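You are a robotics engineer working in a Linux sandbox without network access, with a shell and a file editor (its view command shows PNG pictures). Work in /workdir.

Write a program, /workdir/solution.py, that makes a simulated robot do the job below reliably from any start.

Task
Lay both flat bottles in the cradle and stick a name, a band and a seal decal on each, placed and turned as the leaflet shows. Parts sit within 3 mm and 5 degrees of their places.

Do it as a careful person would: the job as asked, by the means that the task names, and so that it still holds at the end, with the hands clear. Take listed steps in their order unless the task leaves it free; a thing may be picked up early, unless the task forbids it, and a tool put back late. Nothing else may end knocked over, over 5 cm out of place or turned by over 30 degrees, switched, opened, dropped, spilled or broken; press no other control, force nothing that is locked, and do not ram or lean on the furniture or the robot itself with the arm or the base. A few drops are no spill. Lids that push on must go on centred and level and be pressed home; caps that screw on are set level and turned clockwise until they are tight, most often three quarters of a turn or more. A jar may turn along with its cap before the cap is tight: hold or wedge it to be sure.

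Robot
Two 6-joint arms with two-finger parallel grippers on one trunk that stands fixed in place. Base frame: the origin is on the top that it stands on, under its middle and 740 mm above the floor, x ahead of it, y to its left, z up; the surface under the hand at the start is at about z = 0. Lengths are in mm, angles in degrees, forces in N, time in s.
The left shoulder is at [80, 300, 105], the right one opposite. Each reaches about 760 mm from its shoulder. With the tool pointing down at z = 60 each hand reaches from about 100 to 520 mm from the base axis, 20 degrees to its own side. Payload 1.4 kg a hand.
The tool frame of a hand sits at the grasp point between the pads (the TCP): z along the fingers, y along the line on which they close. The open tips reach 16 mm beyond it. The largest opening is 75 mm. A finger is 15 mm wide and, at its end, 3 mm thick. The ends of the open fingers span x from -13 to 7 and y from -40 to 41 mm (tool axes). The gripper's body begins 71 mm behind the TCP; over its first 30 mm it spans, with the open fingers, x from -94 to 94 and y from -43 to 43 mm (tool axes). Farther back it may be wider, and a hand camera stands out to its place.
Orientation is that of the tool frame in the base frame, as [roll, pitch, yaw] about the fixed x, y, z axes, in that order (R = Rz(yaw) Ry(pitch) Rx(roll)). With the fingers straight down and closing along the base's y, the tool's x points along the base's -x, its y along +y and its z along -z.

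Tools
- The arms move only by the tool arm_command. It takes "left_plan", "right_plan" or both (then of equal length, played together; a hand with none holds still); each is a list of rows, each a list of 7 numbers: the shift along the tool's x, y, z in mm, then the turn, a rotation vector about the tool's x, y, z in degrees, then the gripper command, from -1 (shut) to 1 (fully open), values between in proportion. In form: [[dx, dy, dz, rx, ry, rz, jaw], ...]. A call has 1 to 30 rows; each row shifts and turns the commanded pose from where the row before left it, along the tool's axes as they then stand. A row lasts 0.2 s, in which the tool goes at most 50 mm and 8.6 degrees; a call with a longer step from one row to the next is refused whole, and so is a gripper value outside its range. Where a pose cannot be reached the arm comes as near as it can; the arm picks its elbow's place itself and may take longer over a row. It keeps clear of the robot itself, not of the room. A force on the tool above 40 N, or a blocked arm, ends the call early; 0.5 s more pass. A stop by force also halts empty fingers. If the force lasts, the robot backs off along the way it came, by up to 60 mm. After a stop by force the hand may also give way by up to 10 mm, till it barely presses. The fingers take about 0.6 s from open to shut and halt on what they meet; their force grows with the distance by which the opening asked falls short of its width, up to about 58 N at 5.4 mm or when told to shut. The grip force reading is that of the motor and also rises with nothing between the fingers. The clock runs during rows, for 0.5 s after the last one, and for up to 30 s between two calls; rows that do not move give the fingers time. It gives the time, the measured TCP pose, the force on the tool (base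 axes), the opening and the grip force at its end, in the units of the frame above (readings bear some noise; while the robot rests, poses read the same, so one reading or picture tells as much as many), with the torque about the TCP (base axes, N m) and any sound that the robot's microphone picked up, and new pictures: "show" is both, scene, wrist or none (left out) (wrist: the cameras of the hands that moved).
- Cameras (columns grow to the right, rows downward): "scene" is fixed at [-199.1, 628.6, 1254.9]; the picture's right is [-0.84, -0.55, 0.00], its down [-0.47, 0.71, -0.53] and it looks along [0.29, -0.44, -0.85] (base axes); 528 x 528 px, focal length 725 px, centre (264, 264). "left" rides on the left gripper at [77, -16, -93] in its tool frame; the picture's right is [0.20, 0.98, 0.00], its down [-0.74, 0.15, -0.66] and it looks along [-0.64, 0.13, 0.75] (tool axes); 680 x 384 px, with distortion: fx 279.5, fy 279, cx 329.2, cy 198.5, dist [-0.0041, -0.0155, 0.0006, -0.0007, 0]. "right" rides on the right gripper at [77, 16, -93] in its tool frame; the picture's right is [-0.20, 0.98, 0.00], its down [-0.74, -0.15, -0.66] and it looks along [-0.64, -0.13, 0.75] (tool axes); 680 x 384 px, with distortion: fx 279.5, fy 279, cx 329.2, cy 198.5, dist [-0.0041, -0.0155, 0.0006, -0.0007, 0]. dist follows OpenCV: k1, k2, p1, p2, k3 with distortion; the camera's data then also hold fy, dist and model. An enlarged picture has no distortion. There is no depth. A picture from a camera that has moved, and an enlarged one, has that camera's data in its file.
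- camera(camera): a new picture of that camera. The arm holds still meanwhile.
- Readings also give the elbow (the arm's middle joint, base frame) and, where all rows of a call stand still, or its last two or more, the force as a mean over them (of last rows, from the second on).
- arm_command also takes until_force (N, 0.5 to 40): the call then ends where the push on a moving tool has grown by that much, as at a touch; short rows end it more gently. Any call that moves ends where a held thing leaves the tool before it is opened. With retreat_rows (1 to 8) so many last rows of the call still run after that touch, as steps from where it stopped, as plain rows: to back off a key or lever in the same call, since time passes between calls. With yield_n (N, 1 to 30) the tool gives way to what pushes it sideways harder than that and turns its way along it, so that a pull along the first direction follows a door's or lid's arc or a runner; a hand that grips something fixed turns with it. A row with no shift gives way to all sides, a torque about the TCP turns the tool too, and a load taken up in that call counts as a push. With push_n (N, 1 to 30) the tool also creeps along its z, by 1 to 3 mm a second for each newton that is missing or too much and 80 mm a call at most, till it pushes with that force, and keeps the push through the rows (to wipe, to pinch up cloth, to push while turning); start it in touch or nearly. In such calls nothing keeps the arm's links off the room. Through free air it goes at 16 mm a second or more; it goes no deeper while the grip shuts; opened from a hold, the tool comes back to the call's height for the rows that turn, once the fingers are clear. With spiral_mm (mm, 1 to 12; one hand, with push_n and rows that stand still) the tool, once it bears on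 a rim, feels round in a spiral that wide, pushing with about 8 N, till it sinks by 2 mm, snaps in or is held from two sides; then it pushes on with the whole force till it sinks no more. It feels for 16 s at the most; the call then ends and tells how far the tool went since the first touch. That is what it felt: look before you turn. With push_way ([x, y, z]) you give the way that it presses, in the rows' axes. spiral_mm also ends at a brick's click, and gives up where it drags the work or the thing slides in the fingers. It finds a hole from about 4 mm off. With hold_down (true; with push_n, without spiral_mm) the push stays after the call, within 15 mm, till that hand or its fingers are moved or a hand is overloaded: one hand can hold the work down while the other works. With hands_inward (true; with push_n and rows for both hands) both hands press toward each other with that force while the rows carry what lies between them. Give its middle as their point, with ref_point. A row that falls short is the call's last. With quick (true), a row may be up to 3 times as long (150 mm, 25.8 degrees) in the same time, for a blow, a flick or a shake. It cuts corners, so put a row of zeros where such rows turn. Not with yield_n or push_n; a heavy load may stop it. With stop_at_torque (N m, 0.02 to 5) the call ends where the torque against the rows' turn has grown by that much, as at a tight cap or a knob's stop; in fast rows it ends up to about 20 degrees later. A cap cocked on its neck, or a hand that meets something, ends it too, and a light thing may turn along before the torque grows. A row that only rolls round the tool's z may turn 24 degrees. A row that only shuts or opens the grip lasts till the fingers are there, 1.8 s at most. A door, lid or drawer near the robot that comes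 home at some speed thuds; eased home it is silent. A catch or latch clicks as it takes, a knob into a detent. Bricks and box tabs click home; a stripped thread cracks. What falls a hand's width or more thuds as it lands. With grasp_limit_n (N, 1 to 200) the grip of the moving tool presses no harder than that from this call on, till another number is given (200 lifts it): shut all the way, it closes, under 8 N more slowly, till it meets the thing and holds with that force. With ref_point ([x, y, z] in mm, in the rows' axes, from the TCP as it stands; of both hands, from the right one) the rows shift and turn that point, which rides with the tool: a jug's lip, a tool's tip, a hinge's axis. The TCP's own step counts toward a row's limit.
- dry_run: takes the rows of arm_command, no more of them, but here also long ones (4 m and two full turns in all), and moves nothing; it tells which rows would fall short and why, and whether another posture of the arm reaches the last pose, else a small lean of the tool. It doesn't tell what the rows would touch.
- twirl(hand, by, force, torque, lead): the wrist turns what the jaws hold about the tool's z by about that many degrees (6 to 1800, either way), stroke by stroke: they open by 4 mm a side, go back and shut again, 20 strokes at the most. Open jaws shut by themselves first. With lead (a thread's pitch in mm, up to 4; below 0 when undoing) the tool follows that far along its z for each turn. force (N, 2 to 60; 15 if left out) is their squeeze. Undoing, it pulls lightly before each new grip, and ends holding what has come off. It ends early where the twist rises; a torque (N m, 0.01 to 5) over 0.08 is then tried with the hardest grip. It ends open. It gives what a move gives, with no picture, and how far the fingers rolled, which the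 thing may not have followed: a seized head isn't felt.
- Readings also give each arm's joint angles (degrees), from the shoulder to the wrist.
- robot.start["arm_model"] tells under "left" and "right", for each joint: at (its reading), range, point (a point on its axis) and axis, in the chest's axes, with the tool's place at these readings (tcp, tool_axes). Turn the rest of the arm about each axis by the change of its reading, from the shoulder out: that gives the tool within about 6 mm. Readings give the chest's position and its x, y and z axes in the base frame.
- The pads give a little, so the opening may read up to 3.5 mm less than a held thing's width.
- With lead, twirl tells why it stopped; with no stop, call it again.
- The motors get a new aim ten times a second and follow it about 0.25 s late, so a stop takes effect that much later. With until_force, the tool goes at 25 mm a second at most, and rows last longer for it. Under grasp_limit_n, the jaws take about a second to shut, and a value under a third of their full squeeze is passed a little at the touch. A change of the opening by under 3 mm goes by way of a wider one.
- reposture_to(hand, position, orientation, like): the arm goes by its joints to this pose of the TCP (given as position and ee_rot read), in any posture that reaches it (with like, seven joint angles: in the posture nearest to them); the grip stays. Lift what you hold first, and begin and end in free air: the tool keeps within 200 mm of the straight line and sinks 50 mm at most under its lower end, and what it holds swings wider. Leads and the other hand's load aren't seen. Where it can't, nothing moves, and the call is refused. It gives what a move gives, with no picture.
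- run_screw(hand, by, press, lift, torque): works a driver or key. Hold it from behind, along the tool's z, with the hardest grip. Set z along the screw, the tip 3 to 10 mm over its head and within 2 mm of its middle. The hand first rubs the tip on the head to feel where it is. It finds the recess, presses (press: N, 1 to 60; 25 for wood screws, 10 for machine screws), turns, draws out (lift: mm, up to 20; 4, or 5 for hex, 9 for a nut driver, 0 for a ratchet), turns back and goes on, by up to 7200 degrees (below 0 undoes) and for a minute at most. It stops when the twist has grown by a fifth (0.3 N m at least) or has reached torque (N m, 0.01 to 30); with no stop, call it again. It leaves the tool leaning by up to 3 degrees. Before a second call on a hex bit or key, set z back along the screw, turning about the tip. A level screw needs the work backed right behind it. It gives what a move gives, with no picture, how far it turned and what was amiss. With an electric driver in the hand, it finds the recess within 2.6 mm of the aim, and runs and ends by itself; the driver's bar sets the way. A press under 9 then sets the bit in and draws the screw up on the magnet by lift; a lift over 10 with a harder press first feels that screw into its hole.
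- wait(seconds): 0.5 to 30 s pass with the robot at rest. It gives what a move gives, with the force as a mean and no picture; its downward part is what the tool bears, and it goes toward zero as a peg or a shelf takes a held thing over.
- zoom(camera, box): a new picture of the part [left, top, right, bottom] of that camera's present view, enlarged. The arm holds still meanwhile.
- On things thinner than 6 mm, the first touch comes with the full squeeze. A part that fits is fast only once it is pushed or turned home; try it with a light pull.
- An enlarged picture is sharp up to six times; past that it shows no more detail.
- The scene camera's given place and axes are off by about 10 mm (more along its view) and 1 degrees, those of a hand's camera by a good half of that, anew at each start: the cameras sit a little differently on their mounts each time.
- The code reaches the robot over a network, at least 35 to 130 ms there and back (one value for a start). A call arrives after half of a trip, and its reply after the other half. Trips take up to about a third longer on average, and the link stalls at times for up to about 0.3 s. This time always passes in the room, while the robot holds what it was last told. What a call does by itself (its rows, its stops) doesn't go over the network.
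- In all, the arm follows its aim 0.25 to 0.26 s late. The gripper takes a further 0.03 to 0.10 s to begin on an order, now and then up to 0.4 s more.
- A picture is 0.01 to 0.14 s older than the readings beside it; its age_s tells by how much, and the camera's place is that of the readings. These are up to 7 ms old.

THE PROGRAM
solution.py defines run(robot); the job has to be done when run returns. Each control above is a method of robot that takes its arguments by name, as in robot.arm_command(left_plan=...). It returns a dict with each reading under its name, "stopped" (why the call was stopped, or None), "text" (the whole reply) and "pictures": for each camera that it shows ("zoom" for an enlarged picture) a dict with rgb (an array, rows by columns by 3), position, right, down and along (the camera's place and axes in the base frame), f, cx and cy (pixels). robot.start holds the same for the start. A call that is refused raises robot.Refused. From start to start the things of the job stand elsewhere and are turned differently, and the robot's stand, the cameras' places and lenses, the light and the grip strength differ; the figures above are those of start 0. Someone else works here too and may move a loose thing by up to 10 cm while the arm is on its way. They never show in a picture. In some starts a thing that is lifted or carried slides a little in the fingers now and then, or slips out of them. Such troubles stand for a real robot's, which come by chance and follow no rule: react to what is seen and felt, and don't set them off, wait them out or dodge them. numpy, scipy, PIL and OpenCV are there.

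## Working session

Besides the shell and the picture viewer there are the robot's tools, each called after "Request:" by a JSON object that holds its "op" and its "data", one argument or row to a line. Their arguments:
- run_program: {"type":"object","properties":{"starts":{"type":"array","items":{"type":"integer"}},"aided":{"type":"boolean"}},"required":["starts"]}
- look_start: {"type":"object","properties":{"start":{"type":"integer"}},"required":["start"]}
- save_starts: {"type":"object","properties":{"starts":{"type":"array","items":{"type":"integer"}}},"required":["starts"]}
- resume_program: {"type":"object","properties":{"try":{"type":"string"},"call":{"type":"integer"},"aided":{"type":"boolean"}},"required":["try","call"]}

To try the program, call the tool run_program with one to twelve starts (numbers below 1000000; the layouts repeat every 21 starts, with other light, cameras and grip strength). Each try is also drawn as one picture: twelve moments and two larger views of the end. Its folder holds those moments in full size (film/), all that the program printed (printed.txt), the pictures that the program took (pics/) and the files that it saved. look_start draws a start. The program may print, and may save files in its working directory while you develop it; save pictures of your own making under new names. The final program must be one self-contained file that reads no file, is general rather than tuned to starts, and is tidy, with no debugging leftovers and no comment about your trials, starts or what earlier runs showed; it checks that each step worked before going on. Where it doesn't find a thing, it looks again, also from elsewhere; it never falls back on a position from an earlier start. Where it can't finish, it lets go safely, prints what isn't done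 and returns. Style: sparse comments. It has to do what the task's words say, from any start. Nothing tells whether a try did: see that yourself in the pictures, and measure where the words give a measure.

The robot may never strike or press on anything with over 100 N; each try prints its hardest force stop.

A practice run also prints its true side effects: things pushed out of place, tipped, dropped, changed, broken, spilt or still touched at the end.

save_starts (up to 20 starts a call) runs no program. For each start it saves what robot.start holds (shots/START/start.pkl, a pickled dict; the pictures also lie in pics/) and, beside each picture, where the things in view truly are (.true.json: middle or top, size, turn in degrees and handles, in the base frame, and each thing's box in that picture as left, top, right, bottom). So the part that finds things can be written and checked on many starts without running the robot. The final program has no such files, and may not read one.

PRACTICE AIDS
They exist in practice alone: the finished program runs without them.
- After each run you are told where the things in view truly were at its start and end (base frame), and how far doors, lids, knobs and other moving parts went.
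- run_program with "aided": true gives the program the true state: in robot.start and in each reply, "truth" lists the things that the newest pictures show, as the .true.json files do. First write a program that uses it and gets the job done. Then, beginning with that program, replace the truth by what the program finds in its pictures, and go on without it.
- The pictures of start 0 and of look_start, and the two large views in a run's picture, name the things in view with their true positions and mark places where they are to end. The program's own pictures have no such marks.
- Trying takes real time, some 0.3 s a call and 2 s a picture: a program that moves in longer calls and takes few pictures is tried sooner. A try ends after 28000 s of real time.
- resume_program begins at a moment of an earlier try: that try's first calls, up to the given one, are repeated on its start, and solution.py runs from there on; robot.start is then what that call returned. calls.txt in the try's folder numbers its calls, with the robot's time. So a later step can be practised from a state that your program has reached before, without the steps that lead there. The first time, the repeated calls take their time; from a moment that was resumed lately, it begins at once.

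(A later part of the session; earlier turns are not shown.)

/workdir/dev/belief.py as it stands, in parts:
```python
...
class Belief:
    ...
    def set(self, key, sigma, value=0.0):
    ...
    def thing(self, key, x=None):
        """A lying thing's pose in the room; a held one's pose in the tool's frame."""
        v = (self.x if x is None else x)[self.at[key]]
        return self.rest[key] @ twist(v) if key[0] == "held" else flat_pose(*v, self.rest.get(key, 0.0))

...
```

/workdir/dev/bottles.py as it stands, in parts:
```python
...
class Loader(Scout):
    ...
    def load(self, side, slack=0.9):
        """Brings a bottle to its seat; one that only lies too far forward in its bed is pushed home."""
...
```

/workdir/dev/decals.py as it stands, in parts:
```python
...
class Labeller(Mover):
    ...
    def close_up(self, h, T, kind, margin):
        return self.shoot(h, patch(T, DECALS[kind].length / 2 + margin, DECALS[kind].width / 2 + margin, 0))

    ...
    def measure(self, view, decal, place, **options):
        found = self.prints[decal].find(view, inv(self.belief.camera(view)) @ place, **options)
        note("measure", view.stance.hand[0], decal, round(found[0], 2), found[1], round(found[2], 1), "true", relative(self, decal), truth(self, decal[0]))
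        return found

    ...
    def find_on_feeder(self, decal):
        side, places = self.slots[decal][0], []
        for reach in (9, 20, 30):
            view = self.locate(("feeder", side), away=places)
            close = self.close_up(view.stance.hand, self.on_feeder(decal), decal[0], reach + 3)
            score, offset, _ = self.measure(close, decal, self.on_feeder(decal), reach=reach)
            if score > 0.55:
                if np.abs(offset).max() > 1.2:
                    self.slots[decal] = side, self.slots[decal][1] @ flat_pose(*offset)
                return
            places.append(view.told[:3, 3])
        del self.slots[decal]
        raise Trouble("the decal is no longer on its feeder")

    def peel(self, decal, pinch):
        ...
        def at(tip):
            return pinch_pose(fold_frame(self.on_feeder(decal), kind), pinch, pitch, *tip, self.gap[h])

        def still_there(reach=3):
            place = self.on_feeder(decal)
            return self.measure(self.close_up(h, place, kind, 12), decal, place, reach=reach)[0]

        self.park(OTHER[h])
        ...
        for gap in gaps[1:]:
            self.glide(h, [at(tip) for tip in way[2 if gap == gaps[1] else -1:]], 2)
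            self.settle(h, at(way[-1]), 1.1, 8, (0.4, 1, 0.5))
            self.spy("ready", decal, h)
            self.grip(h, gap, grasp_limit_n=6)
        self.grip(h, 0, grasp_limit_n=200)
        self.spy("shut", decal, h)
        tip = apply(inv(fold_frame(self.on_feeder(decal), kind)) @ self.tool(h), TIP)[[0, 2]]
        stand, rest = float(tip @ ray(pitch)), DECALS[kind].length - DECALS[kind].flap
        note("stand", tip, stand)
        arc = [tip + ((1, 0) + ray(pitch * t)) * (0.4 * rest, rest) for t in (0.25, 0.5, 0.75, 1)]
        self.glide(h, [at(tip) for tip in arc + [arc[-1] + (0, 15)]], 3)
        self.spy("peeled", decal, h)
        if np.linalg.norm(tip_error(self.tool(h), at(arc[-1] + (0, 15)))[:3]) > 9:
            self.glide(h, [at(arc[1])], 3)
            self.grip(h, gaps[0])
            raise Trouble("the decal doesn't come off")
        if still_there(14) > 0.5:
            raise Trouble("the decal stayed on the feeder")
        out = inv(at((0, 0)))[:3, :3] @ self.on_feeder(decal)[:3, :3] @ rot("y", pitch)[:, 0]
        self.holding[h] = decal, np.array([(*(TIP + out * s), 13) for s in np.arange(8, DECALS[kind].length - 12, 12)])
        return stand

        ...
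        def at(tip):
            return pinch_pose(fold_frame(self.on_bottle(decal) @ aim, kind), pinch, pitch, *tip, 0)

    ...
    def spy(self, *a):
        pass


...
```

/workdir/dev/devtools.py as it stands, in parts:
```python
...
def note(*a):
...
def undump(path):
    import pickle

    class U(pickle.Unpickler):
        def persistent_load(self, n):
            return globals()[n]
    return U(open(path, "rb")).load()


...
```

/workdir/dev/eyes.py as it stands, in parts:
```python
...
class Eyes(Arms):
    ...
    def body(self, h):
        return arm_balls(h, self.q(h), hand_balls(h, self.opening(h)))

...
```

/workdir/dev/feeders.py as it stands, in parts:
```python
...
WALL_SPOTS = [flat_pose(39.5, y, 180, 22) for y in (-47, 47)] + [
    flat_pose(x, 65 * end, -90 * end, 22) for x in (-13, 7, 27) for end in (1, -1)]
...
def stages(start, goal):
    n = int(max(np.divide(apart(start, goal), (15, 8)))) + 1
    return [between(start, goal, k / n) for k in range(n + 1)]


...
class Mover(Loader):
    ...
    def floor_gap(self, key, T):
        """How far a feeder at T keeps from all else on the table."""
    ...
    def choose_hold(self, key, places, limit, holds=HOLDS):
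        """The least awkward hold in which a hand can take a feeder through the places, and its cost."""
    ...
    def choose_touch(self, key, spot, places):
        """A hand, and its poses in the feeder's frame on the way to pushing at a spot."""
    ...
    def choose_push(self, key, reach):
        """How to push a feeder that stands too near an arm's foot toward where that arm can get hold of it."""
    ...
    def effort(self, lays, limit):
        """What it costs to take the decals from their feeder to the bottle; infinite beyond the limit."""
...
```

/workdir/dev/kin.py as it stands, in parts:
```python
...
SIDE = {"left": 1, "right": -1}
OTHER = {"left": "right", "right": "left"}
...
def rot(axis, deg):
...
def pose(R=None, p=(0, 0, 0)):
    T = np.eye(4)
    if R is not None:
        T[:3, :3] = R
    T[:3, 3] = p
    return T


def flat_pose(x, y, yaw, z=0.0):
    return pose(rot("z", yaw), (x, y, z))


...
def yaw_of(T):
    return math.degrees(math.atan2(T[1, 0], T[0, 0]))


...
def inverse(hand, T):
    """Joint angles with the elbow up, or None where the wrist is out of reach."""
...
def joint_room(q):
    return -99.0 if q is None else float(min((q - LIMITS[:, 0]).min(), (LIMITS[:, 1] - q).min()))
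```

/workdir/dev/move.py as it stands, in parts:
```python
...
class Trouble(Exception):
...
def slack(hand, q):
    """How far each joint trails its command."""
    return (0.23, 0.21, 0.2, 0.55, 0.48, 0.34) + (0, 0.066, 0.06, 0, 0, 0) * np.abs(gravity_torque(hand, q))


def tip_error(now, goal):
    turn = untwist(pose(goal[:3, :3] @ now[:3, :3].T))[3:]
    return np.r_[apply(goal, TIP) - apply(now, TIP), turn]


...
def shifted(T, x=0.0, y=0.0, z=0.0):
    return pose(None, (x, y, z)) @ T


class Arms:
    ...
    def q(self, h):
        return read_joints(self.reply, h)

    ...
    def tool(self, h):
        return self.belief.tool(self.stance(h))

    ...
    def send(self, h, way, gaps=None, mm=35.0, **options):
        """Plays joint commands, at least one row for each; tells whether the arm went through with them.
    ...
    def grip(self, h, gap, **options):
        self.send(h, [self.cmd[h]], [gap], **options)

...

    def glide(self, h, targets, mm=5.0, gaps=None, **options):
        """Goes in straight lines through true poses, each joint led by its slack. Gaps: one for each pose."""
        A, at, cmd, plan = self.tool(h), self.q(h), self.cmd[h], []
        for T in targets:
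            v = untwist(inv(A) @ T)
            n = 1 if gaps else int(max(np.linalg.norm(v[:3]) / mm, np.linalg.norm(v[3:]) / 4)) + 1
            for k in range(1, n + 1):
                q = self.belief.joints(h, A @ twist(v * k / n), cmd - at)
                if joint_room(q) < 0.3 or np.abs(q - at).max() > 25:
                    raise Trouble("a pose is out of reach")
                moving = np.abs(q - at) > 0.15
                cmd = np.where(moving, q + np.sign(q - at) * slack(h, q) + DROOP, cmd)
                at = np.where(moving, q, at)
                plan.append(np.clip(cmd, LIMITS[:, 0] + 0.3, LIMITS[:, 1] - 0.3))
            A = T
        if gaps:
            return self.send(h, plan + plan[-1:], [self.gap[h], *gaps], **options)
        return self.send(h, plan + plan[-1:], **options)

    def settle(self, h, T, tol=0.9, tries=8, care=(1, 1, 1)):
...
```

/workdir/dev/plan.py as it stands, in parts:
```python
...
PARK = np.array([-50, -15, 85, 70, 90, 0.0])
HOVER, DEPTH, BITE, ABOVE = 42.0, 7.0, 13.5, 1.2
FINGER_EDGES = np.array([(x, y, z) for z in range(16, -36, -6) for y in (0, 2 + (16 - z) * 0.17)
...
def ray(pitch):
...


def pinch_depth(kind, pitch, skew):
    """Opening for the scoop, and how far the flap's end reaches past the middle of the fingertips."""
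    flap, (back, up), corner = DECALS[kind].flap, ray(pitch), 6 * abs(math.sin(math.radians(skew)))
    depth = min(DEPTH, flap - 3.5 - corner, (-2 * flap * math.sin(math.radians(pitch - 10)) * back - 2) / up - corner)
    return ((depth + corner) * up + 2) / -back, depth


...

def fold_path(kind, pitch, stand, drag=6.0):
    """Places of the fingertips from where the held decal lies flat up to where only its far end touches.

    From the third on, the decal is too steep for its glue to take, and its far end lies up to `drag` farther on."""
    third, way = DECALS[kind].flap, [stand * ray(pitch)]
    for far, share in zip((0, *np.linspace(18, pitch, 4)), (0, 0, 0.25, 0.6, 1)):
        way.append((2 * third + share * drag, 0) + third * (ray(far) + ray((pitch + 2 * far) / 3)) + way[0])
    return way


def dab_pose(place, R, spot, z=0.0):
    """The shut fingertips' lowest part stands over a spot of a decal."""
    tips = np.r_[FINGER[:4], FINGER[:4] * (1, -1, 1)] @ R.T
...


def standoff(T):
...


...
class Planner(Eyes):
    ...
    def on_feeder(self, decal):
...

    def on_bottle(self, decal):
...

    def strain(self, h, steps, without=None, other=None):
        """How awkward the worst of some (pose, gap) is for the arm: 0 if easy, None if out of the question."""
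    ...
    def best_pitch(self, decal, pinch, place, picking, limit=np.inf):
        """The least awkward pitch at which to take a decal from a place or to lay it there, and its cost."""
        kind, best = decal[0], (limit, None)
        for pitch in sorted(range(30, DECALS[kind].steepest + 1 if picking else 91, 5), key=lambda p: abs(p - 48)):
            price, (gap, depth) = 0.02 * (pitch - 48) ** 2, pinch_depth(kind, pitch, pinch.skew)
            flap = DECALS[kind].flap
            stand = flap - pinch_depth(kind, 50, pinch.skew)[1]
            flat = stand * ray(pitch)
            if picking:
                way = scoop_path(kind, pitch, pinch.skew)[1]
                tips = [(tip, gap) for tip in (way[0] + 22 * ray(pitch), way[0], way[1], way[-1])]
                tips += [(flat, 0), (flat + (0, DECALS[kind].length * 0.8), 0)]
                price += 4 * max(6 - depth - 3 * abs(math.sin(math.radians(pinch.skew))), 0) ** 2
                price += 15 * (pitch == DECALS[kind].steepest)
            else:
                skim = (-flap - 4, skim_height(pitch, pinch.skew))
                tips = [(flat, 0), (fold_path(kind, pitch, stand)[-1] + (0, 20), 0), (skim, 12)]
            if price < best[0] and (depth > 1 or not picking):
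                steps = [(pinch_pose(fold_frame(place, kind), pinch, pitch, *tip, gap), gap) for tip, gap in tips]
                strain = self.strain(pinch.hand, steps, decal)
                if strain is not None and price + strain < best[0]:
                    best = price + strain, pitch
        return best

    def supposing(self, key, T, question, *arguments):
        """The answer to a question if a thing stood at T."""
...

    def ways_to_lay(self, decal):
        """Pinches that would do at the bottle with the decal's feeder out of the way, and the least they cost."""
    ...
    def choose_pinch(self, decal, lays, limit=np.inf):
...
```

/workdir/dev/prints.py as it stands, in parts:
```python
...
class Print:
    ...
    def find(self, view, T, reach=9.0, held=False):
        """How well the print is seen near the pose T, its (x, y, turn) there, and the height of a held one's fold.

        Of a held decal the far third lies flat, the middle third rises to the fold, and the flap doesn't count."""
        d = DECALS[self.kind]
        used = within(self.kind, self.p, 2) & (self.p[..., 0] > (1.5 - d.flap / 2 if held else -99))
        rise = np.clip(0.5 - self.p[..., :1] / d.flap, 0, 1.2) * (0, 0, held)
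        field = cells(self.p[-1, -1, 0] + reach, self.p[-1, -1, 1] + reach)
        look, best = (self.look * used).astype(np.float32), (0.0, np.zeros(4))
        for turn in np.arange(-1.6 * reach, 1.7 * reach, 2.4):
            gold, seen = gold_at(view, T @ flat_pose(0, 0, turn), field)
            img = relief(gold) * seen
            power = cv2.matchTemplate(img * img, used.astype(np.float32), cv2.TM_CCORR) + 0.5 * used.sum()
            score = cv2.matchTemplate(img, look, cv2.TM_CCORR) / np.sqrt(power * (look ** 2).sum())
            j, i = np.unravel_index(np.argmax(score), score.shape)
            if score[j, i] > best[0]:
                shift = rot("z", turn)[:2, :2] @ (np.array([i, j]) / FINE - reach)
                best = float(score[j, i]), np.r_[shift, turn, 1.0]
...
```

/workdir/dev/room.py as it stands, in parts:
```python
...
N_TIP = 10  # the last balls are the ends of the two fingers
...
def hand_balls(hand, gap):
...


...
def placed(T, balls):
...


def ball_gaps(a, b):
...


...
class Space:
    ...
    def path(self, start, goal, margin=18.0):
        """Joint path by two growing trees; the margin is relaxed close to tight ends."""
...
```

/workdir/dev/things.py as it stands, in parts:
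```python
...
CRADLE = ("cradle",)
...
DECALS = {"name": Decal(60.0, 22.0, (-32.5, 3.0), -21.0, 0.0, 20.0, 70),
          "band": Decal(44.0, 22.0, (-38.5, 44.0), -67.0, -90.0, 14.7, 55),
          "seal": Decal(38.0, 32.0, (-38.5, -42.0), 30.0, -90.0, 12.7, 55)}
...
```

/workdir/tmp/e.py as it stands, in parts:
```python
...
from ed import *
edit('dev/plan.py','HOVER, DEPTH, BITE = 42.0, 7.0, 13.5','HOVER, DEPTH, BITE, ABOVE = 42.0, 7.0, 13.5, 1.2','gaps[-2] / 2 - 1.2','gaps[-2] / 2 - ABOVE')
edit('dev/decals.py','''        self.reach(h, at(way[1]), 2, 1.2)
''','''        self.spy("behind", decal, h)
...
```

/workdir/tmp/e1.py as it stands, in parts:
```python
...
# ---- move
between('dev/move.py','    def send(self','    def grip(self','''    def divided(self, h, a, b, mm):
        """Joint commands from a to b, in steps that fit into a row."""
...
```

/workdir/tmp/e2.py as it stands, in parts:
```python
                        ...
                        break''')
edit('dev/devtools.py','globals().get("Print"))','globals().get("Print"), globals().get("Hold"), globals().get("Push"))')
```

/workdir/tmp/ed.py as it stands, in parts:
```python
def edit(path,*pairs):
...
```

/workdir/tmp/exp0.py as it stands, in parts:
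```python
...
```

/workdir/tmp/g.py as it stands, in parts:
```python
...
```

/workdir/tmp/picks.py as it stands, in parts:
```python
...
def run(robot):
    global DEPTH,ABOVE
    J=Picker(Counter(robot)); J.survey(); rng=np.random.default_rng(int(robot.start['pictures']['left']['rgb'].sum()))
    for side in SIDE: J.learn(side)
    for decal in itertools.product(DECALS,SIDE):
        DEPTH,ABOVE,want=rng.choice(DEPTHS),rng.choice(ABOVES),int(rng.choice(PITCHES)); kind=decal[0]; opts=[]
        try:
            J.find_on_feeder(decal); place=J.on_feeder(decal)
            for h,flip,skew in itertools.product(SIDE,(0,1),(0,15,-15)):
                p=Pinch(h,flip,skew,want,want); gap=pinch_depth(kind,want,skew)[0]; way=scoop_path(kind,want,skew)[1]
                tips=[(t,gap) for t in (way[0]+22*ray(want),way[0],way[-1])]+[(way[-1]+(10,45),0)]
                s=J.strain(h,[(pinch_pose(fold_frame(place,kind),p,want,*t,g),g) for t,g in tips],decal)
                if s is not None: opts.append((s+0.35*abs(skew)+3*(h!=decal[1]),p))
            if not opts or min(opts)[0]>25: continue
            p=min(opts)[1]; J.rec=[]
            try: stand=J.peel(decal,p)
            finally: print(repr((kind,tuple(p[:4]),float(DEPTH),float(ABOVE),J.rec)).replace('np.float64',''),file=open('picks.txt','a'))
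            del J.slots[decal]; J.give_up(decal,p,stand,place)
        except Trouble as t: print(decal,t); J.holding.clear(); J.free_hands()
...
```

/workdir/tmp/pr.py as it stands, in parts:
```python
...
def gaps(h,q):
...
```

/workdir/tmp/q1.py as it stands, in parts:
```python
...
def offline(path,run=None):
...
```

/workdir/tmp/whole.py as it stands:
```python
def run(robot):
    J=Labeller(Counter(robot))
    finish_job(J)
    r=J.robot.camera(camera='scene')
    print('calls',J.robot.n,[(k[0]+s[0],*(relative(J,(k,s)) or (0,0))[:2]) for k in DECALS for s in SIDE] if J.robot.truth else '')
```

```bash
cd /workdir; d=runs/115_start6/ov; python tmp/g.py 3 0.66 $d/098.jpg $d/100.jpg $d/101behind.jpg $d/105under.jpg $d/107ready.jpg $d/113shut.jpg; sed -n 91,108p runs/115_start6/log.txt | cut -c1-200
```

```text
92 measure l ('band', 'left') 0.95 [-0.05 -0.27  0.04] 1.0 true None [('band decal', [272.0, 319.0, 75.0], -16.0, 0), ('band decal', [211.0, -155.0, 75.0], 5.0, 0)]
96   fit {('feeder', 'left'): [108, 128, 0.79], ('bottle', 'left'): [71, 72, 0.86]} 1.6
97     try [-0.1 -0.3  0.5  0.  -0.2  0.1]
97   settle 0 [-0.1 -0.3  0.5  0.  -0.2  0.1]
98   fit {('feeder', 'left'): [105, 129, 0.76], ('bottle', 'left'): [66, 68, 0.96]} 0.4
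99     try [-0.6  0.1  0.4  0.2 -0.1  0.1]
99   settle 0 [-0.6  0.1  0.4  0.2 -0.1  0.1]
100   fit {('feeder', 'left'): [107, 136, 0.78], ('bottle', 'left'): [65, 67, 0.97]} 0.4
102     try [-0.8 -3.1  0.1 -0.1 -0.5 -0.1]
103     try [-0.7 -1.5 -0.1 -0.  -0.3 -0. ]
104     try [ 0.4  0.5 -0.  -0.1  0.1  0. ]
104   settle 2 [ 0.4  0.5 -0.  -0.1  0.1  0. ]
106     try [-0.4  0.9 -0.2  0.  -0.1  0.1]
106   settle 0 [-0.4  0.9 -0.2  0.  -0.1  0.1]
109     try [ 0.2  0.4 -0.1  0.1 -0.1 -0.1]
109   settle 0 [ 0.2  0.4 -0.1  0.1 -0.1 -0.1]
113 stand [-2.81  5.11] 5.719961076201792
116 measure l ('band', 'left') 0.2 [0. 0. 0.] 0.0 true None [('band decal', [286.0, 316.0, 75.0], -16.0, 2), ('band decal', [211.0, -155.0, 75.0], 5.0, 0)]
```

View /workdir/tmp/a.png

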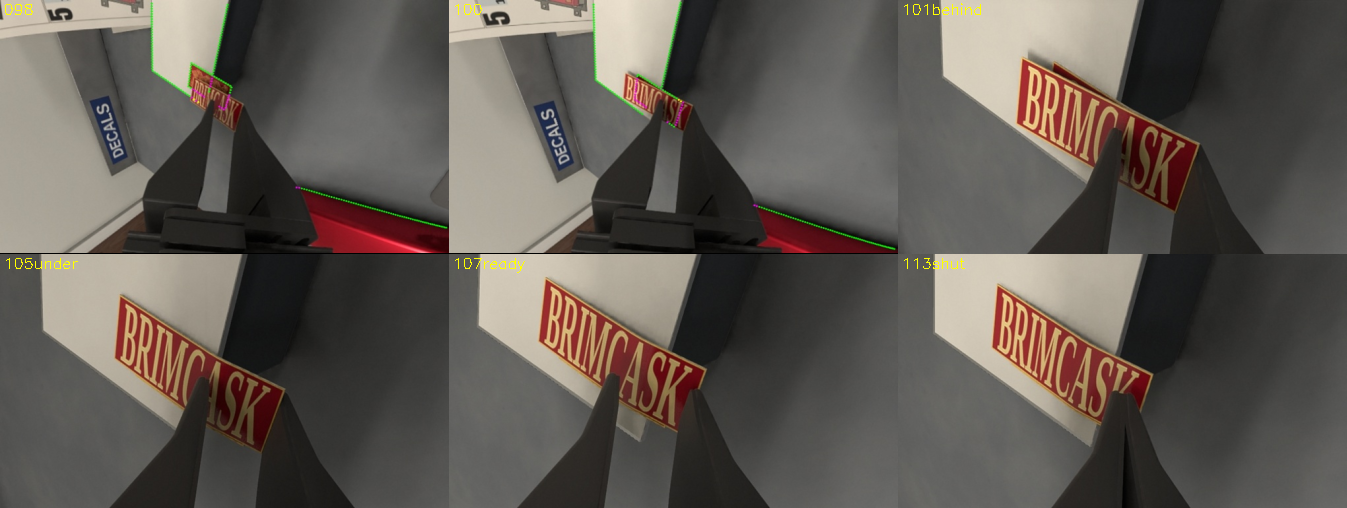

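```bash
cd /workdir; for d in runs/108_start*; do s=${d##*start}; echo "== $s L$((s%21))"; grep -h " effort \|Pinch(\| pin \|lookout" $d/log.txt | sed -e "s/Pinch(hand=//; s/flip=//; s/skew=//; s/pick=//; s/lay=//; s/np.float64//g; s/[(),']//g" -e 's/\(\.[0-9]\)[0-9]*/\1/g' | awk '{if($2=="effort") printf "E:%s %s/%s | ",$3,$4,$5; else if($2=="pin") printf "pin%s | ",$3; else if($2=="lookout") printf "lo%d ",$3; else printf "%s%s %d %s%s sk%s %s/%s ",substr($2,1,1),substr($3,1,1),$4,substr($5,1,1),$6,$7,$8,$9}'; echo; done
```

```text
== 100 L16
E:left 70.4/0.0 | E:left 7.0/0.0 | E:right 27.9/70 | nl 5 l0 sk0 50/65 lo59 pin16 | nr 6 l0 sk0 40/55 lo50 pin59 | bl 1 l1 sk0 50/55 lo21 pin65 | br 3 l0 sk0 50/50 lo23 pin99 | sl 0 l1 sk0 50/50 lo27 pin94 | sr 18 l0 sk0 30/45 lo25 pin97 | 
== 72 L9
E:left inf/70 | E:left inf/70 | E:left inf/70 | E:left inf/70 | E:left inf/31.4 | E:left inf/12.6 | E:left 13.8/0.0 | E:right 77.2/0.0 | E:right 40.1/0.0 | nl 13 l0 sk0 50/70 lo48 pin18 | nr 13 r1 sk0 50/60 lo66 pin23 | bl 0 l1 sk0 50/50 lo29 pin71 | br 8 l1 sk-15 50/50 lo37 pin65 | sl 0 l1 sk0 50/50 sl 5 l0 sk15 50/50 lo33 pin86 | sr 16 l1 sk-15 35/50 lo43 pin96 | 
== 78 L15
E:left 113.5/70 | E:right 54.7/0.0 | nl 16 r1 sk0 40/55 lo53 pin29 | nr 15 r1 sk0 50/65 lo55 pin7 | bl 56 r1 sk0 35/90 lo138 pin0 | br 14 l0 sk0 40/60 sl 43 r1 sk0 50/90 lo119 pin0 | sr 25 r0 sk30 50/75 lo353 pin0 | 
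== 81 L18
E:left 75.4/0.0 | E:left 74.9/0.0 | E:left 4.1/0.0 | E:right 92.3/0.0 | E:right 18.4/0.0 | nl 2 l0 sk0 50/60 lo54 pin17 | nr 3 l0 sk0 50/50 lo58 pin45 | bl 1 l1 sk0 50/55 lo32 pin73 | br 3 l0 sk0 50/50 lo23 pin105 | sl 0 l1 sk0 50/50 lo18 pin99 | sr 11 l1 sk-15 35/50 lo22 pin113 | 
== 87 L3
E:left inf/70 | E:left inf/70 | E:left inf/53.6 | E:left inf/21.5 | E:left inf/0.0 | E:left 6.1/0.0 | E:right 81.8/0.0 | E:right 37.0/0.0 | nl 5 l0 sk0 50/65 lo54 pin25 | nr 10 r1 sk0 50/70 lo55 pin12 | bl 0 l0 sk0 50/50 lo27 pin78 | br 8 l1 sk-15 50/50 lo36 pin85 | sl 0 l1 sk0 50/50 lo29 pin96 | sr 17 l1 sk-15 35/50 lo25 pin93 | 
== 89 L5
E:left 18.0/0.0 | E:right inf/0.0 | E:right 19.5/0.0 | nl 2 l0 sk0 50/60 lo56 pin29 | nr 5 r1 sk0 50/65 lo43 pin19 | bl 9 l0 sk0 50/50 lo26 pin75 | br 8 l1 sk-15 50/50 lo24 pin103 | sl 5 l0 sk15 50/50 lo24 pin84 | sr 4 l0 sk0 50/50 lo24 pin76 | 
== 90 L6
E:left 14.1/0.0 | E:right 136.9/0.0 | E:right 16.4/0.0 | nl 6 l0 sk0 55/65 lo53 pin19 | nr 5 l0 sk0 50/60 lo53 pin43 | bl 1 l1 sk0 50/55 lo25 pin55 | br 6 l1 sk0 40/40 lo29 pin126 | sl 6 l1 sk0 50/50 lo26 pin97 | sr 3 l0 sk0 50/45 lo33 pin114 | 
== 91 L7
E:left 112.4/70 | E:right inf/1.2 | E:right 27.6/0.0 | nl 17 r1 sk0 55/65 lo44 pin23 | nr 9 r1 sk0 50/65 lo58 pin16 | bl 62 r1 sk0 55/85 lo47 pin0 | br 7 l1 sk0 40/55 lo37 pin58 | sl 32 l1 sk-30 40/50 lo32 pin123 | sr 11 l1 sk-15 35/50 lo29 pin102 | 
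== 92 L8
E:left 76.1/0.0 | E:left 20.0/0.0 | E:right inf/70 | E:right inf/55.6 | E:right inf/9.3 | E:right 30.8/0.0 | nl 8 l0 sk0 60/65 lo55 pin13 | nr 2 r1 sk0 50/60 lo57 pin33 | bl 1 l1 sk0 50/55 lo28 pin65 | br 8 l0 sk0 50/40 lo19 pin136 | sl 10 l1 sk0 50/50 lo23 pin95 | sr 19 l1 sk-15 30/50 lo32 pin116 | 
== 95 L11
E:left 48.6/0.0 | E:left 7.0/0.0 | E:right inf/70 | E:right inf/70 | E:right inf/70 | E:right inf/20.9 | E:right inf/11.8 | E:right 18.2/0.0 | nl 5 l0 sk0 50/65 lo53 lo90 lo67 lo62 lo65 lo92 lo58 lo65 lo63 lo106 lo87 lo69 lo67 lo105 lo0 lo69 lo60 lo0 lo0 lo0 lo66 lo0 lo0 lo0 lo0 lo367 lo0 lo0 lo0 lo0 lo0 lo0 nr 5 l0 sk0 50/60 lo51 pin43 | bl 1 l1 sk0 50/55 lo29 pin59 | br 6 l1 sk0 35/45 lo25 pin93 | sl 0 l1 sk0 50/50 lo35 pin100 | sr 4 l0 sk0 50/40 lo26 pin135 | 
== 96 L12
E:left 18.4/0.0 | E:right 71.8/0.0 | E:right 27.2/0.0 | nl 3 l0 sk0 50/60 lo62 pin37 | nr 10 r1 sk0 50/65 lo45 pin14 | bl 9 l0 sk0 50/50 lo26 pin85 | br 8 l1 sk-15 50/50 lo25 pin78 | sl 5 l0 sk15 50/50 lo23 pin105 | sr 8 l0 sk0 50/50 lo24 pin76 | 
== 97 L13
E:left 119.0/0.0 | E:left 10.9/0.0 | E:right 31.3/0.0 | nl 9 l0 sk0 50/70 lo53 pin12 | nr 2 r1 sk0 50/60 lo51 pin30 | bl 1 l1 sk0 50/55 lo26 pin58 | br 14 l0 sk0 50/40 lo27 pin134 | sl 0 l1 sk0 50/50 sl 7 l0 sk15 50/50 lo27 pin73 | sr 13 l0 sk0 50/50 sr 33 r1 sk0 50/85 lo165 pin0 | 
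```

```bash
cd /workdir; python - <<'F'
import sys; sys.path.insert(0,'tmp')
from ed import *
edit('dev/devtools.py','''    return U(open(path, "rb")).load()
''','''    out = U(open(path, "rb")).load()
    if isinstance(out[1], dict) and ("left", "backlash") not in out[1]["belief"].at:
        for h in SIDE:
            out[1]["belief"].set((h, "backlash"), (0.01, 0.22, 0.01, 0.12, 0.12, 0.01))
    return out
''')
edit('dev/plan.py','HOVER, DEPTH, BITE, ABOVE = 42.0, 7.0, 13.5, 1.2','HOVER, BITE, ABOVE = 42.0, 13.5, 1.2',
'''    depth = min(DEPTH, flap - 3.5 - corner, (-2 * flap * math.sin(math.radians(pitch - 10)) * back - 2) / up - corner)
''','''    wanted = np.clip(((2 - BITE) * back - 2) / up - corner, 7, min(9, 0.62 * flap))
    depth = min(wanted, flap - 3.5 - corner, (-2 * flap * math.sin(math.radians(pitch - 10)) * back - 2) / up - corner)
''',
'''def fold_path(''','''def peel_path(kind, pitch, tip):
    """Places of the fingertips as they roll a pinched decal off the liner and lift it clear."""
    rest = DECALS[kind].length - DECALS[kind].flap
    arc = [tip + ((1, 0) + ray(pitch * t)) * (0.4 * rest, rest) for t in (0.25, 0.5, 0.75, 1)]
    return arc + [arc[-1] + (0, 15)]


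def fold_path(''',
'''        kind, best = decal[0], (limit, None)
        for pitch in sorted(range(30, DECALS[kind].steepest + 1 if picking else 91, 5), key=lambda p: abs(p - 48)):
            price, (gap, depth) = 0.02 * (pitch - 48) ** 2, pinch_depth(kind, pitch, pinch.skew)
''','''        kind, best, ideal = decal[0], (limit, None), 41 if picking else 48
        for pitch in sorted(range(30, DECALS[kind].steepest + 1 if picking else 91, 5), key=lambda p: abs(p - ideal)):
            price, (gap, depth) = 0.02 * (pitch - ideal) ** 2, pinch_depth(kind, pitch, pinch.skew)
''',
'''                tips += [(flat, 0), (flat + (0, DECALS[kind].length * 0.8), 0)]
''','''                tips += [(flat, 0), (peel_path(kind, pitch, flat)[-1], 0)]
''')
edit('dev/decals.py','''        stand, rest = float(tip @ ray(pitch)), DECALS[kind].length - DECALS[kind].flap
        note("stand", tip, stand)
        arc = [tip + ((1, 0) + ray(pitch * t)) * (0.4 * rest, rest) for t in (0.25, 0.5, 0.75, 1)]
        self.glide(h, [at(tip) for tip in arc + [arc[-1] + (0, 15)]], 3)
        self.spy("peeled", decal, h)
        if np.linalg.norm(tip_error(self.tool(h), at(arc[-1] + (0, 15)))[:3]) > 9:
            self.glide(h, [at(arc[1])], 3)
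            self.grip(h, gaps[0])
            raise Trouble("the decal doesn't come off")
        if still_there(14) > 0.5:
''','''        stand, arc = float(tip @ ray(pitch)), [at(tip) for tip in peel_path(kind, pitch, tip)]
        note("stand", tip, stand)
        self.glide(h, arc, 3, beyond=5)
        self.spy("peeled", decal, h)
        if tip_error(self.tool(h), arc[-1])[2] > 14:
            self.glide(h, arc[1:2], 3, beyond=5)
            self.grip(h, gaps[0])
            raise Trouble("the decal doesn't come off")
        if still_there(20, 15) > 0.5:
''',
'''        def still_there(reach=3):
            place = self.on_feeder(decal)
            return self.measure(self.close_up(h, place, kind, 12), decal, place, reach=reach)[0]
''','''        def still_there(reach=3, shoved=0):
            place = self.on_feeder(decal) @ pose(None, (shoved, 0, 0))
            return self.measure(self.close_up(h, place, kind, 12 + shoved), decal, place, reach=reach)[0]
''','for reach in (9, 20, 30):','for reach in (9, 20, 40):')
edit('dev/prints.py','for turn in np.arange(-1.6 * reach, 1.7 * reach, 2.4):','for turn in 2.4 * np.arange(-int(min(reach, 20) * 0.7), min(reach, 20) * 0.7):')
edit('dev/move.py','''    def glide(self, h, targets, mm=5.0, gaps=None, **options):
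        """Goes in straight lines through true poses, each joint led by its slack. Gaps: one for each pose."""
''','''    def glide(self, h, targets, mm=5.0, beyond=0.0):
        """Goes in straight lines through true poses, each joint led by its slack and at most `beyond` its limit."""
''','''            n = 1 if gaps else int(max''','''            n = int(max''','if joint_room(q) < 0.3 or np.abs','if joint_room(q) < 0.3 - beyond or np.abs',
'''        if gaps:
            return self.send(h, plan + plan[-1:], [self.gap[h], *gaps], **options)
        return self.send(h, plan + plan[-1:], **options)
''','''        return self.send(h, plan + plan[-1:])
''')
F
grep -n "glide(" dev/{bottles,feeders,decals,move,scout}.py | grep "gaps\|until\|grasp"; cp tmp/whole.py tmp/exp0.py; sh go.sh; cat tmp/q2.py; cat > tmp/q19.py <<'F'
import sys; sys.path.insert(0,'/workdir/tmp')
from q1 import *
for s,side in ((78,'left'),(91,'left'),(100,'right')):
    J=offline('runs/108_start%d/bottles.pkl'%s); key=('feeder',side)
    lays = {decal: J.ways_to_lay(decal) for decal, (feeder, _) in J.slots.items() if feeder == side}
    print(s,J.belief.x[J.belief.at[key]],J.belief.x[J.belief.at[CRADLE]],J.effort(lays,300))
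    for d in lays: print(d,J.choose_pinch(d,lays[d]))
    print(J.choose_push(key,10) is not None)
F
python tmp/q19.py
```

```text
dev/decals.py:87:            self.glide(h, [at(tip) for tip in way[2 if gap == gaps[1] else -1:]], 2)
import sys; sys.path.insert(0,'tmp')
import p1; from p1 import *
G['note']=lambda *a:None
for s in map(int,sys.argv[1:]):
    E=world(s); out=''; t=time.time()
    for side in SIDE:
        key=('feeder',side); lays={d:E.ways_to_lay(d) for d,(f,_) in E.slots.items() if f==side}
        e=E.effort(lays,300); out+=f' | {side[0]} {E.belief.x[E.belief.at[key]].round().astype(int)} e={e:.0f}'
        if E.choose_hold(key,[E.belief.thing(key)],4)[1]:
            hold,goal=E.better_place(key,lays,min(e-30,250))
            if hold:
                near=E.choose_hold(key,[shifted(goal,x,y) for x in (-10,10) for y in (-10,10)],50)[0]
                E.belief.x[E.belief.at[key]]=(*goal[:2,3],yaw_of(goal))
                out+=f' -> {E.belief.x[E.belief.at[key]].round().astype(int)} e={E.effort(lays,300):.0f} near={near:.0f}'
        else: out+=' nohold'
    for kind in DECALS:
        for side in SIDE:
            d=(kind,side); c,p=E.choose_pinch(d,E.ways_to_lay(d)); del E.slots[d]
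            out+=f' {p.hand[0].upper()}{p.pick}' if p else ' --'
    print(f'{s:2d}',out,round(time.time()-t),flush=True)
78 [178.76 183.53  29.6 ] [166.1  -60.2   -0.21] 109.0501653350733
('name', 'left') (np.float64(14.174979314381972), Pinch(hand='right', flip=1, skew=0, pick=40, lay=55))
('band', 'left') (np.float64(52.03120871292191), Pinch(hand='right', flip=1, skew=0, pick=35, lay=90))
('seal', 'left') (np.float64(42.843977307769414), Pinch(hand='right', flip=1, skew=0, pick=40, lay=90))
False
91 [141.32 148.44  35.13] [166.06 -59.21  -0.2 ] 114.39836517132264
('name', 'left') (np.float64(18.854511199375064), Pinch(hand='right', flip=1, skew=0, pick=55, lay=65))
('band', 'left') (np.float64(63.93852567863378), Pinch(hand='right', flip=1, skew=0, pick=55, lay=85))
('seal', 'left') (np.float64(31.605328293313793), Pinch(hand='left', flip=1, skew=-30, pick=40, lay=50))
False
100 [ 227.19 -194.35  -36.47] [165.19  40.41  -0.18] 21.006515658426117
('name', 'right') (np.float64(4.6542987720886515), Pinch(hand='left', flip=0, skew=0, pick=40, lay=55))
('band', 'right') (3.1, Pinch(hand='left', flip=0, skew=0, pick=40, lay=50))
('seal', 'right') (np.float64(13.252216886337465), Pinch(hand='left', flip=0, skew=0, pick=30, lay=50))
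nudge right [39.5 47. ] 32 [ 199.18 -179.25] -14.75680600505592
True
```

```bash
cd /workdir; cat > tmp/q19.py <<'F'
import sys; sys.path.insert(0,'/workdir/tmp')
from q1 import *
from multiprocessing import Pool
def job(a):
    s,x,y,w=a
    J=Js[s]; key=('feeder','left'); T0=J.belief.thing(key); T=flat_pose(T0[0,3]+x,T0[1,3]+y,yaw_of(T0)+w)
    g=J.floor_gap(key,T)
    if g<1: return '   -   '
    return '%3.0f/%2.0f '%(min(J.supposing(key,T,J.effort,L[s],200),999),J.choose_hold(key,[T],70)[0])
Js={s:offline('runs/108_start%d/bottles.pkl'%s) for s in (78,91)}
L={s:{decal: J.ways_to_lay(decal) for decal, (feeder, _) in J.slots.items() if feeder == 'left'} for s,J in Js.items()}
with Pool(8) as p:
  for s in Js:
    J=Js[s]; key=('feeder','left')
    print(s,[n for n,spot in enumerate(WALL_SPOTS) if J.choose_touch(key,spot,[J.belief.thing(key)])])
    for x in (0,20,40):
        r=p.map(job,[(s,x,y,w) for y in (-20,0,20) for w in (10,0,-10,-20,-30)])
        print('dx',x,' | '.join(''.join(r[i:i+5]) for i in (0,5,10)))
    print([J.choose_push(key,r) is not None for r in (15,25)])
F
nproc; time python tmp/q19.py
```

```text
2
78 [0, 1, 3, 5, 7]
dx 0  84/70  96/70 110/70 999/70 999/12  |  92/70 109/70 999/70 999/70 999/10  | 101/12 119/70 999/70 999/70 999/10 
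dx 20  88/70  93/70 109/70 999/57 999/ 0  |  89/70 105/70 999/70 999/16 999/ 0  |  97/ 5 176/70 999/70 999/11 999/ 0 
dx 40  81/70  92/70 999/70 999/ 2 999/ 0  |  82/ 7 110/70 999/70 999/ 0 999/ 0  |  88/ 0 999/70 999/34 999/ 0 999/ 0 
[False, False]
91 [0, 1, 3, 5, 7]
dx 0 999/70 141/70 148/70 999/70 999/70  |    -   114/70 128/70    -   999/70  |    -      -      -      -   999/70 
dx 20 119/70 105/70 116/70    -   999/70  | 104/70 104/70 113/70 999/70 999/70  |  99/70 111/70 112/70 999/70 999/70 
dx 40    -    83/70    -      -      -    |  91/70  94/70  96/70 999/70 999/70  |  90/70 101/70  93/70 999/70 999/70 
[False, False]
real	0m22.595s
user	0m33.996s
sys	0m0.186s
```

```bash
cd /workdir; cat dev/room.py | sed -n 1,139p; ls runs/108_start78/*.pkl runs/108_start91/*.pkl runs/108_start97/*.pkl | tr '\n' ' '; grep -h " pin \|Pinch(" runs/108_start{78,91,97}/log.txt | cut -c1-60 | grep -B1 "pin 0"
```

```text
# ---------------------------------------------------------------- clearance and paths

LINK_BALLS = [  # frame index, centre, radius
    (0, (0, 0, -65), 45), (0, (12, 0, -5), 50),
    (1, (0, 0, 55), 38), (1, (0, 0, 100), 34), (1, (0, 0, 145), 34), (1, (0, 0, 190), 36), (1, (0, 0, 230), 42),
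    (2, (0, 0, 0), 48), (2, (-45, 0, 45), 42), (2, (-60, 0, 95), 30), (2, (-60, 0, 140), 28),
    (2, (-60, 0, 185), 30), (3, (0, 0, 0), 42), (3, (-35, 0, 40), 26), (3, (-58, 0, 74), 34),
    (3, (-82, 0, 74), 33), (5, (0, 0, 0), 34), (5, (0, 0, 32), 31), (5, (0, 0, 60), 31),
]
BODY_BALLS = [((x, y, -80), 15) for x in (-78, -52, -27, -3) for y in (-30, 0, 30)] + [
    ((-78, 0, -103), 16), ((5, 0, -120), 9), ((30, -6, -114), 9), ((55, -12, -108), 11), ((82, -17, -100), 19)]
BLADE_BALLS = [((1, 1.5, 11), 6), ((-1, 2, 1), 8), ((-3, 3, -11), 10), ((-3, 5, -26), 10), ((-18, 5, -26), 10),
               ((-3, 8, -43), 11), ((-28, 8, -43), 13), ((-3, 10, -60), 12), ((-28, 10, -60), 13),
               ((-52, 10, -58), 13), ((-75, 10, -64), 11)]
MAST = np.array([(0, 0, 10, 52), (0, 0, 55, 42)] + [(-0.36 * (z - 70), 0, z, 27) for z in range(90, 560, 30)], float)
FOOT = np.array([33.0, 97.0, 55.0])  # half sizes of the box that the robot keeps clear round an arm's foot
N_LINK = len(LINK_BALLS)
N_TIP = 10  # the last balls are the ends of the two fingers
_link_frame = np.array([b[0] for b in LINK_BALLS])
_link_point = np.array([b[1] for b in LINK_BALLS], float)


def hand_balls(hand, gap):
    blades = [(c[0], s * (c[1] + gap / 2), c[2], r) for c, r in BLADE_BALLS[::-1] for s in (1, -1)]
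    return np.array([(c[0], c[1] * SIDE[hand], c[2], r) for c, r in BODY_BALLS] + blades, float)


def arm_balls(hand, q, tool):
    F = np.array(link_frames(hand, q))
    G = F[_link_frame]
    links = np.einsum("nij,nj->ni", G[:, :3, :3], _link_point) + G[:, :3, 3]
    return np.c_[np.r_[links, apply(F[-1], tool[:, :3])], np.r_[[b[2] for b in LINK_BALLS], tool[:, 3]]]


def placed(T, balls):
    return np.c_[apply(T, balls[:, :3]), balls[:, 3]]


def ball_gaps(a, b):
    d = np.sqrt(((a[:, None, :3] - b[None, :, :3]) ** 2).sum(2))
    return (d - a[:, 3:] - b[:, 3]).min(1)


def box_distance(p, half):
    out = np.abs(p) - half
    return np.linalg.norm(np.maximum(out, 0), axis=-1) + np.minimum(out.max(-1), 0)


class Space:
    """Free space of one arm among boxes (pose, half sizes), the mast, the table and the other arm."""

    def __init__(self, hand, boxes, other, tool, base=np.eye(4), bias=np.zeros(6)):
        self.hand, self.tool, self.base, self.bias = hand, tool, base, bias
        self.into = np.array([inv(T) for T, _ in boxes])
        self.half = np.array([h for _, h in boxes], float)
        self.fixed = np.r_[MAST, other]

    def distance(self, p):
        d = box_distance(p @ self.into[:, :3, :3].transpose(0, 2, 1) + self.into[:, None, :3, 3], self.half[:, None])
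        return np.minimum(d.min(0), p[:, 2])

    def room_gaps(self, q):
        b = arm_balls(self.hand, q + self.bias, self.tool)[2:]
        return self.distance(apply(self.base, b[:, :3])) - b[:, 3]

    def robot_gaps(self, q):
        b = arm_balls(self.hand, q, self.tool)
        gaps = ball_gaps(b[2:], self.fixed)
        foot = box_distance(np.abs(b[13:, :3]) - (60, 300, 0), FOOT) - b[13:, 3] + 6
        gaps[11:] = np.min([gaps[11:], ball_gaps(b[13:], b[:7]), foot], 0)
        gaps[N_LINK - 2:] = np.minimum(gaps[N_LINK - 2:], ball_gaps(b[N_LINK:], b[7:11]))
        return gaps

    def clearance(self, q, tips=True):
        if joint_room(q) < 1.5:
            return -99.0
        room = self.room_gaps(q)
        return float(min(room.min() if tips else room[:-N_TIP].min(), self.robot_gaps(q).min() - 4))

    def line_free(self, a, b, need):
        n = int(np.abs((b - a) * (1, 1, 1, 0.7, 0.5, 0.4)).max() / 1.6) + 1
        order = sorted(range(1, n + 1), key=lambda k: -(k & -k))
        return all(self.clearance(a + (b - a) * k / n) >= need(a + (b - a) * k / n) for k in order)

    def path(self, start, goal, margin=18.0):
        """Joint path by two growing trees; the margin is relaxed close to tight ends."""
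        ends = [(q, min(self.clearance(q), margin) - 1.5) for q in (start, goal)]

        def need(q):
            return min([margin] + [c + 0.8 * max(np.abs(q - e).max() - 3, 0) for e, c in ends])

        if self.line_free(start, goal, need):
            return [start, goal]
        rng = np.random.default_rng(1)
        low = np.maximum(np.minimum(start, goal) - (35, 45, 35, 50, 40, 50), LIMITS[:, 0] + 4)
        high = np.minimum(np.maximum(start, goal) + (35, 15, 25, 25, 40, 50), LIMITS[:, 1] - 4)
        trees = [([start], [-1]), ([goal], [-1])]

        def grow(tree, target, reach):
            nodes, parents = tree
            i = int(np.argmin(np.linalg.norm(np.array(nodes) - target, axis=1)))
            step = target - nodes[i]
            new = nodes[i] + step * min(1.0, reach / (np.linalg.norm(step) + 1e-9))
            if not self.line_free(nodes[i], new, need):
                return False
            nodes.append(new)
            parents.append(i)
            return True

        def chain(tree):
            i, out = len(tree[0]) - 1, []
            while i >= 0:
                out.append(tree[0][i])
                i = tree[1][i]
            return out

        for k in range(900):
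            a, b = trees[k % 2], trees[1 - k % 2]
            if grow(a, rng.uniform(low, high), rng.choice((12, 30, 60))) and grow(b, a[0][-1], 1e3):
                way = chain(trees[0])[::-1] + chain(trees[1])[1:]
                break
        else:
            return None
        for _ in range(25):
            if len(way) < 3:
                break
            i, j = sorted(rng.choice(len(way) - 1, 2, replace=False))
            a, b = (way[n] + (way[n + 1] - way[n]) * rng.choice((0, rng.random(), 1)) for n in (i, j))
            if self.line_free(a, b, need):
                way = way[:i + 1] + [a, b] + way[j + 1:]
                way = [q for n, q in enumerate(way) if n == 0 or np.abs(q - way[n - 1]).max() > 1e-6]
        return way


def box(T, low, high):
    low, high = np.array(low, float), np.array(high, float)
    return T @ pose(None, (low + high) / 2), (high - low) / 2
runs/108_start78/bandleft.pkl runs/108_start78/bandright.pkl runs/108_start78/bottles.pkl runs/108_start78/feeders.pkl runs/108_start78/letgo_183.pkl runs/108_start78/letgo_258.pkl runs/108_start78/letgo_333.pkl runs/108_start78/letgo_463.pkl runs/108_start78/letgo_535.pkl runs/108_start78/nameleft.pkl runs/108_start78/nameright.pkl runs/108_start78/sealleft.pkl runs/108_start78/sealright.pkl runs/108_start91/bandleft.pkl runs/108_start91/bandright.pkl runs/108_start91/bottles.pkl runs/108_start91/feeders.pkl runs/108_start91/letgo_212.pkl runs/108_start91/letgo_288.pkl runs/108_start91/letgo_375.pkl runs/108_start91/letgo_471.pkl runs/108_start91/letgo_566.pkl runs/108_start91/letgo_660.pkl runs/108_start91/nameleft.pkl runs/108_start91/nameright.pkl runs/108_start91/sealleft.pkl runs/108_start91/sealright.pkl runs/108_start97/bandleft.pkl runs/108_start97/bandright.pkl runs/108_start97/bottles.pkl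 runs/108_start97/feeders.pkl runs/108_start97/letgo_236.pkl runs/108_start97/letgo_316.pkl runs/108_start97/letgo_415.pkl runs/108_start97/letgo_496.pkl runs/108_start97/letgo_630.pkl runs/108_start97/letgo_732.pkl runs/108_start97/nameleft.pkl runs/108_start97/nameright.pkl runs/108_start97/sealleft.pkl runs/108_start97/sealright.pkl 301 ('band', 'left') 56.038132196997466 Pinch(hand='right', 
333 pin 0 []
--
413 ('seal', 'left') 43.000523341751986 Pinch(hand='right', 
463 pin 0 []
496 ('seal', 'right') 25.26277730813496 Pinch(hand='right', 
535 pin 0 []
--
334 ('band', 'left') 62.75424174478812 Pinch(hand='right', f
375 pin 0 []
--
695 ('seal', 'right') 33.351161193850444 Pinch(hand='right',
732 pin 0 []
```

```bash
cd /workdir; cat > tmp/q20.py <<'F'
import sys; sys.path.insert(0,'/workdir/tmp')
from q1 import *
from collections import Counter as Cn
for p in ('78/letgo_333','78/letgo_463','78/letgo_535','91/letgo_375','97/letgo_732'):
    J=offline('runs/108_start%s.pkl'%p); decal,pinch,offset,height=J.extra; h=pinch.hand; flap=DECALS[decal[0]].flap
    place=J.on_bottle(decal)@flat_pose(*offset); free,mine=OTHER[h],hand_balls(OTHER[h],0)
    ends = J.tool(h), shifted(J.tool(h), *place[:3, :3] @ (-flap, 0, 25))
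    holder = np.concatenate([placed(T, hand_balls(h, 13)) for T in ends]); why=Cn(); opts=[]
    print(p,decal,pinch,J.q(h).round(),'tool z',J.tool(h)[:3,2].round(2),'x',J.tool(h)[:3,0].round(2))
    for lean,toward,roll in itertools.product(range(0,73,12),range(0,360,20),range(0,360,30)):
        R = rot("z", toward) @ rot("y", lean) @ rot("z", roll - toward) @ rot("y", 180); spot=(0.9*flap,0)
        poses = dab_pose(place, R, spot, 2), standoff(dab_pose(place, R, spot))
        gaps = np.min([ball_gaps(placed(T, mine), holder) for T in poses], 0)
        near = min(gaps[:-N_TIP].min(), gaps.min() + 7); room = joint_room(inverse(free, poses[0]))
        if near<8: why['near']+=1; continue
        if room<3: why['reach']+=1; continue
        st=J.strain(free, [(T, 0) for T in poses], other=J.body(h) - (0, 0, 0, 12))
        if st is None: why['strain']+=1; continue
        opts.append((round(0.4*lean+0.5*st+max(20-near,0)+max(15-room,0)),lean,toward,roll,round(near),round(room),round(st)))
    print(dict(why),sorted(opts)[:4])
F
python tmp/q20.py
```

```text
78/letgo_333 ('band', 'left') Pinch(hand='right', flip=1, skew=0, pick=35, lay=90) [72. 14. 98. 72. 89. 68.] tool z [ 0.01  0.   -1.  ] x [-1.   -0.   -0.01]
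{'near': 1362, 'reach': 146, 'strain': 4} []
78/letgo_463 ('seal', 'left') Pinch(hand='right', flip=1, skew=0, pick=50, lay=90) [57. 24. 85. 74. 89. 53.] tool z [ 0.01 -0.   -1.  ] x [-1.   -0.01 -0.01]
{'near': 1382, 'strain': 8, 'reach': 122} []
78/letgo_535 ('seal', 'right') Pinch(hand='right', flip=0, skew=30, pick=50, lay=75) [  83.   -4.  131.   69.  120. -102.] tool z [ 0.49 -0.24 -0.84] x [0.87 0.13 0.47]
{'near': 1250, 'reach': 256, 'strain': 6} []
91/letgo_375 ('band', 'left') Pinch(hand='right', flip=1, skew=0, pick=55, lay=85) [76. 18. 93. 73. 89. 71.] tool z [ 0.01 -0.08 -1.  ] x [-1.    0.   -0.01]
{'near': 1325, 'reach': 182, 'strain': 5} []
97/letgo_732 ('seal', 'right') Pinch(hand='right', flip=1, skew=0, pick=50, lay=85) [57. 19. 92. 75. 91. 56.] tool z [ 0.   -0.09 -1.  ] x [-1.    0.01 -0.  ]
{'near': 1358, 'reach': 144, 'strain': 10} []
```

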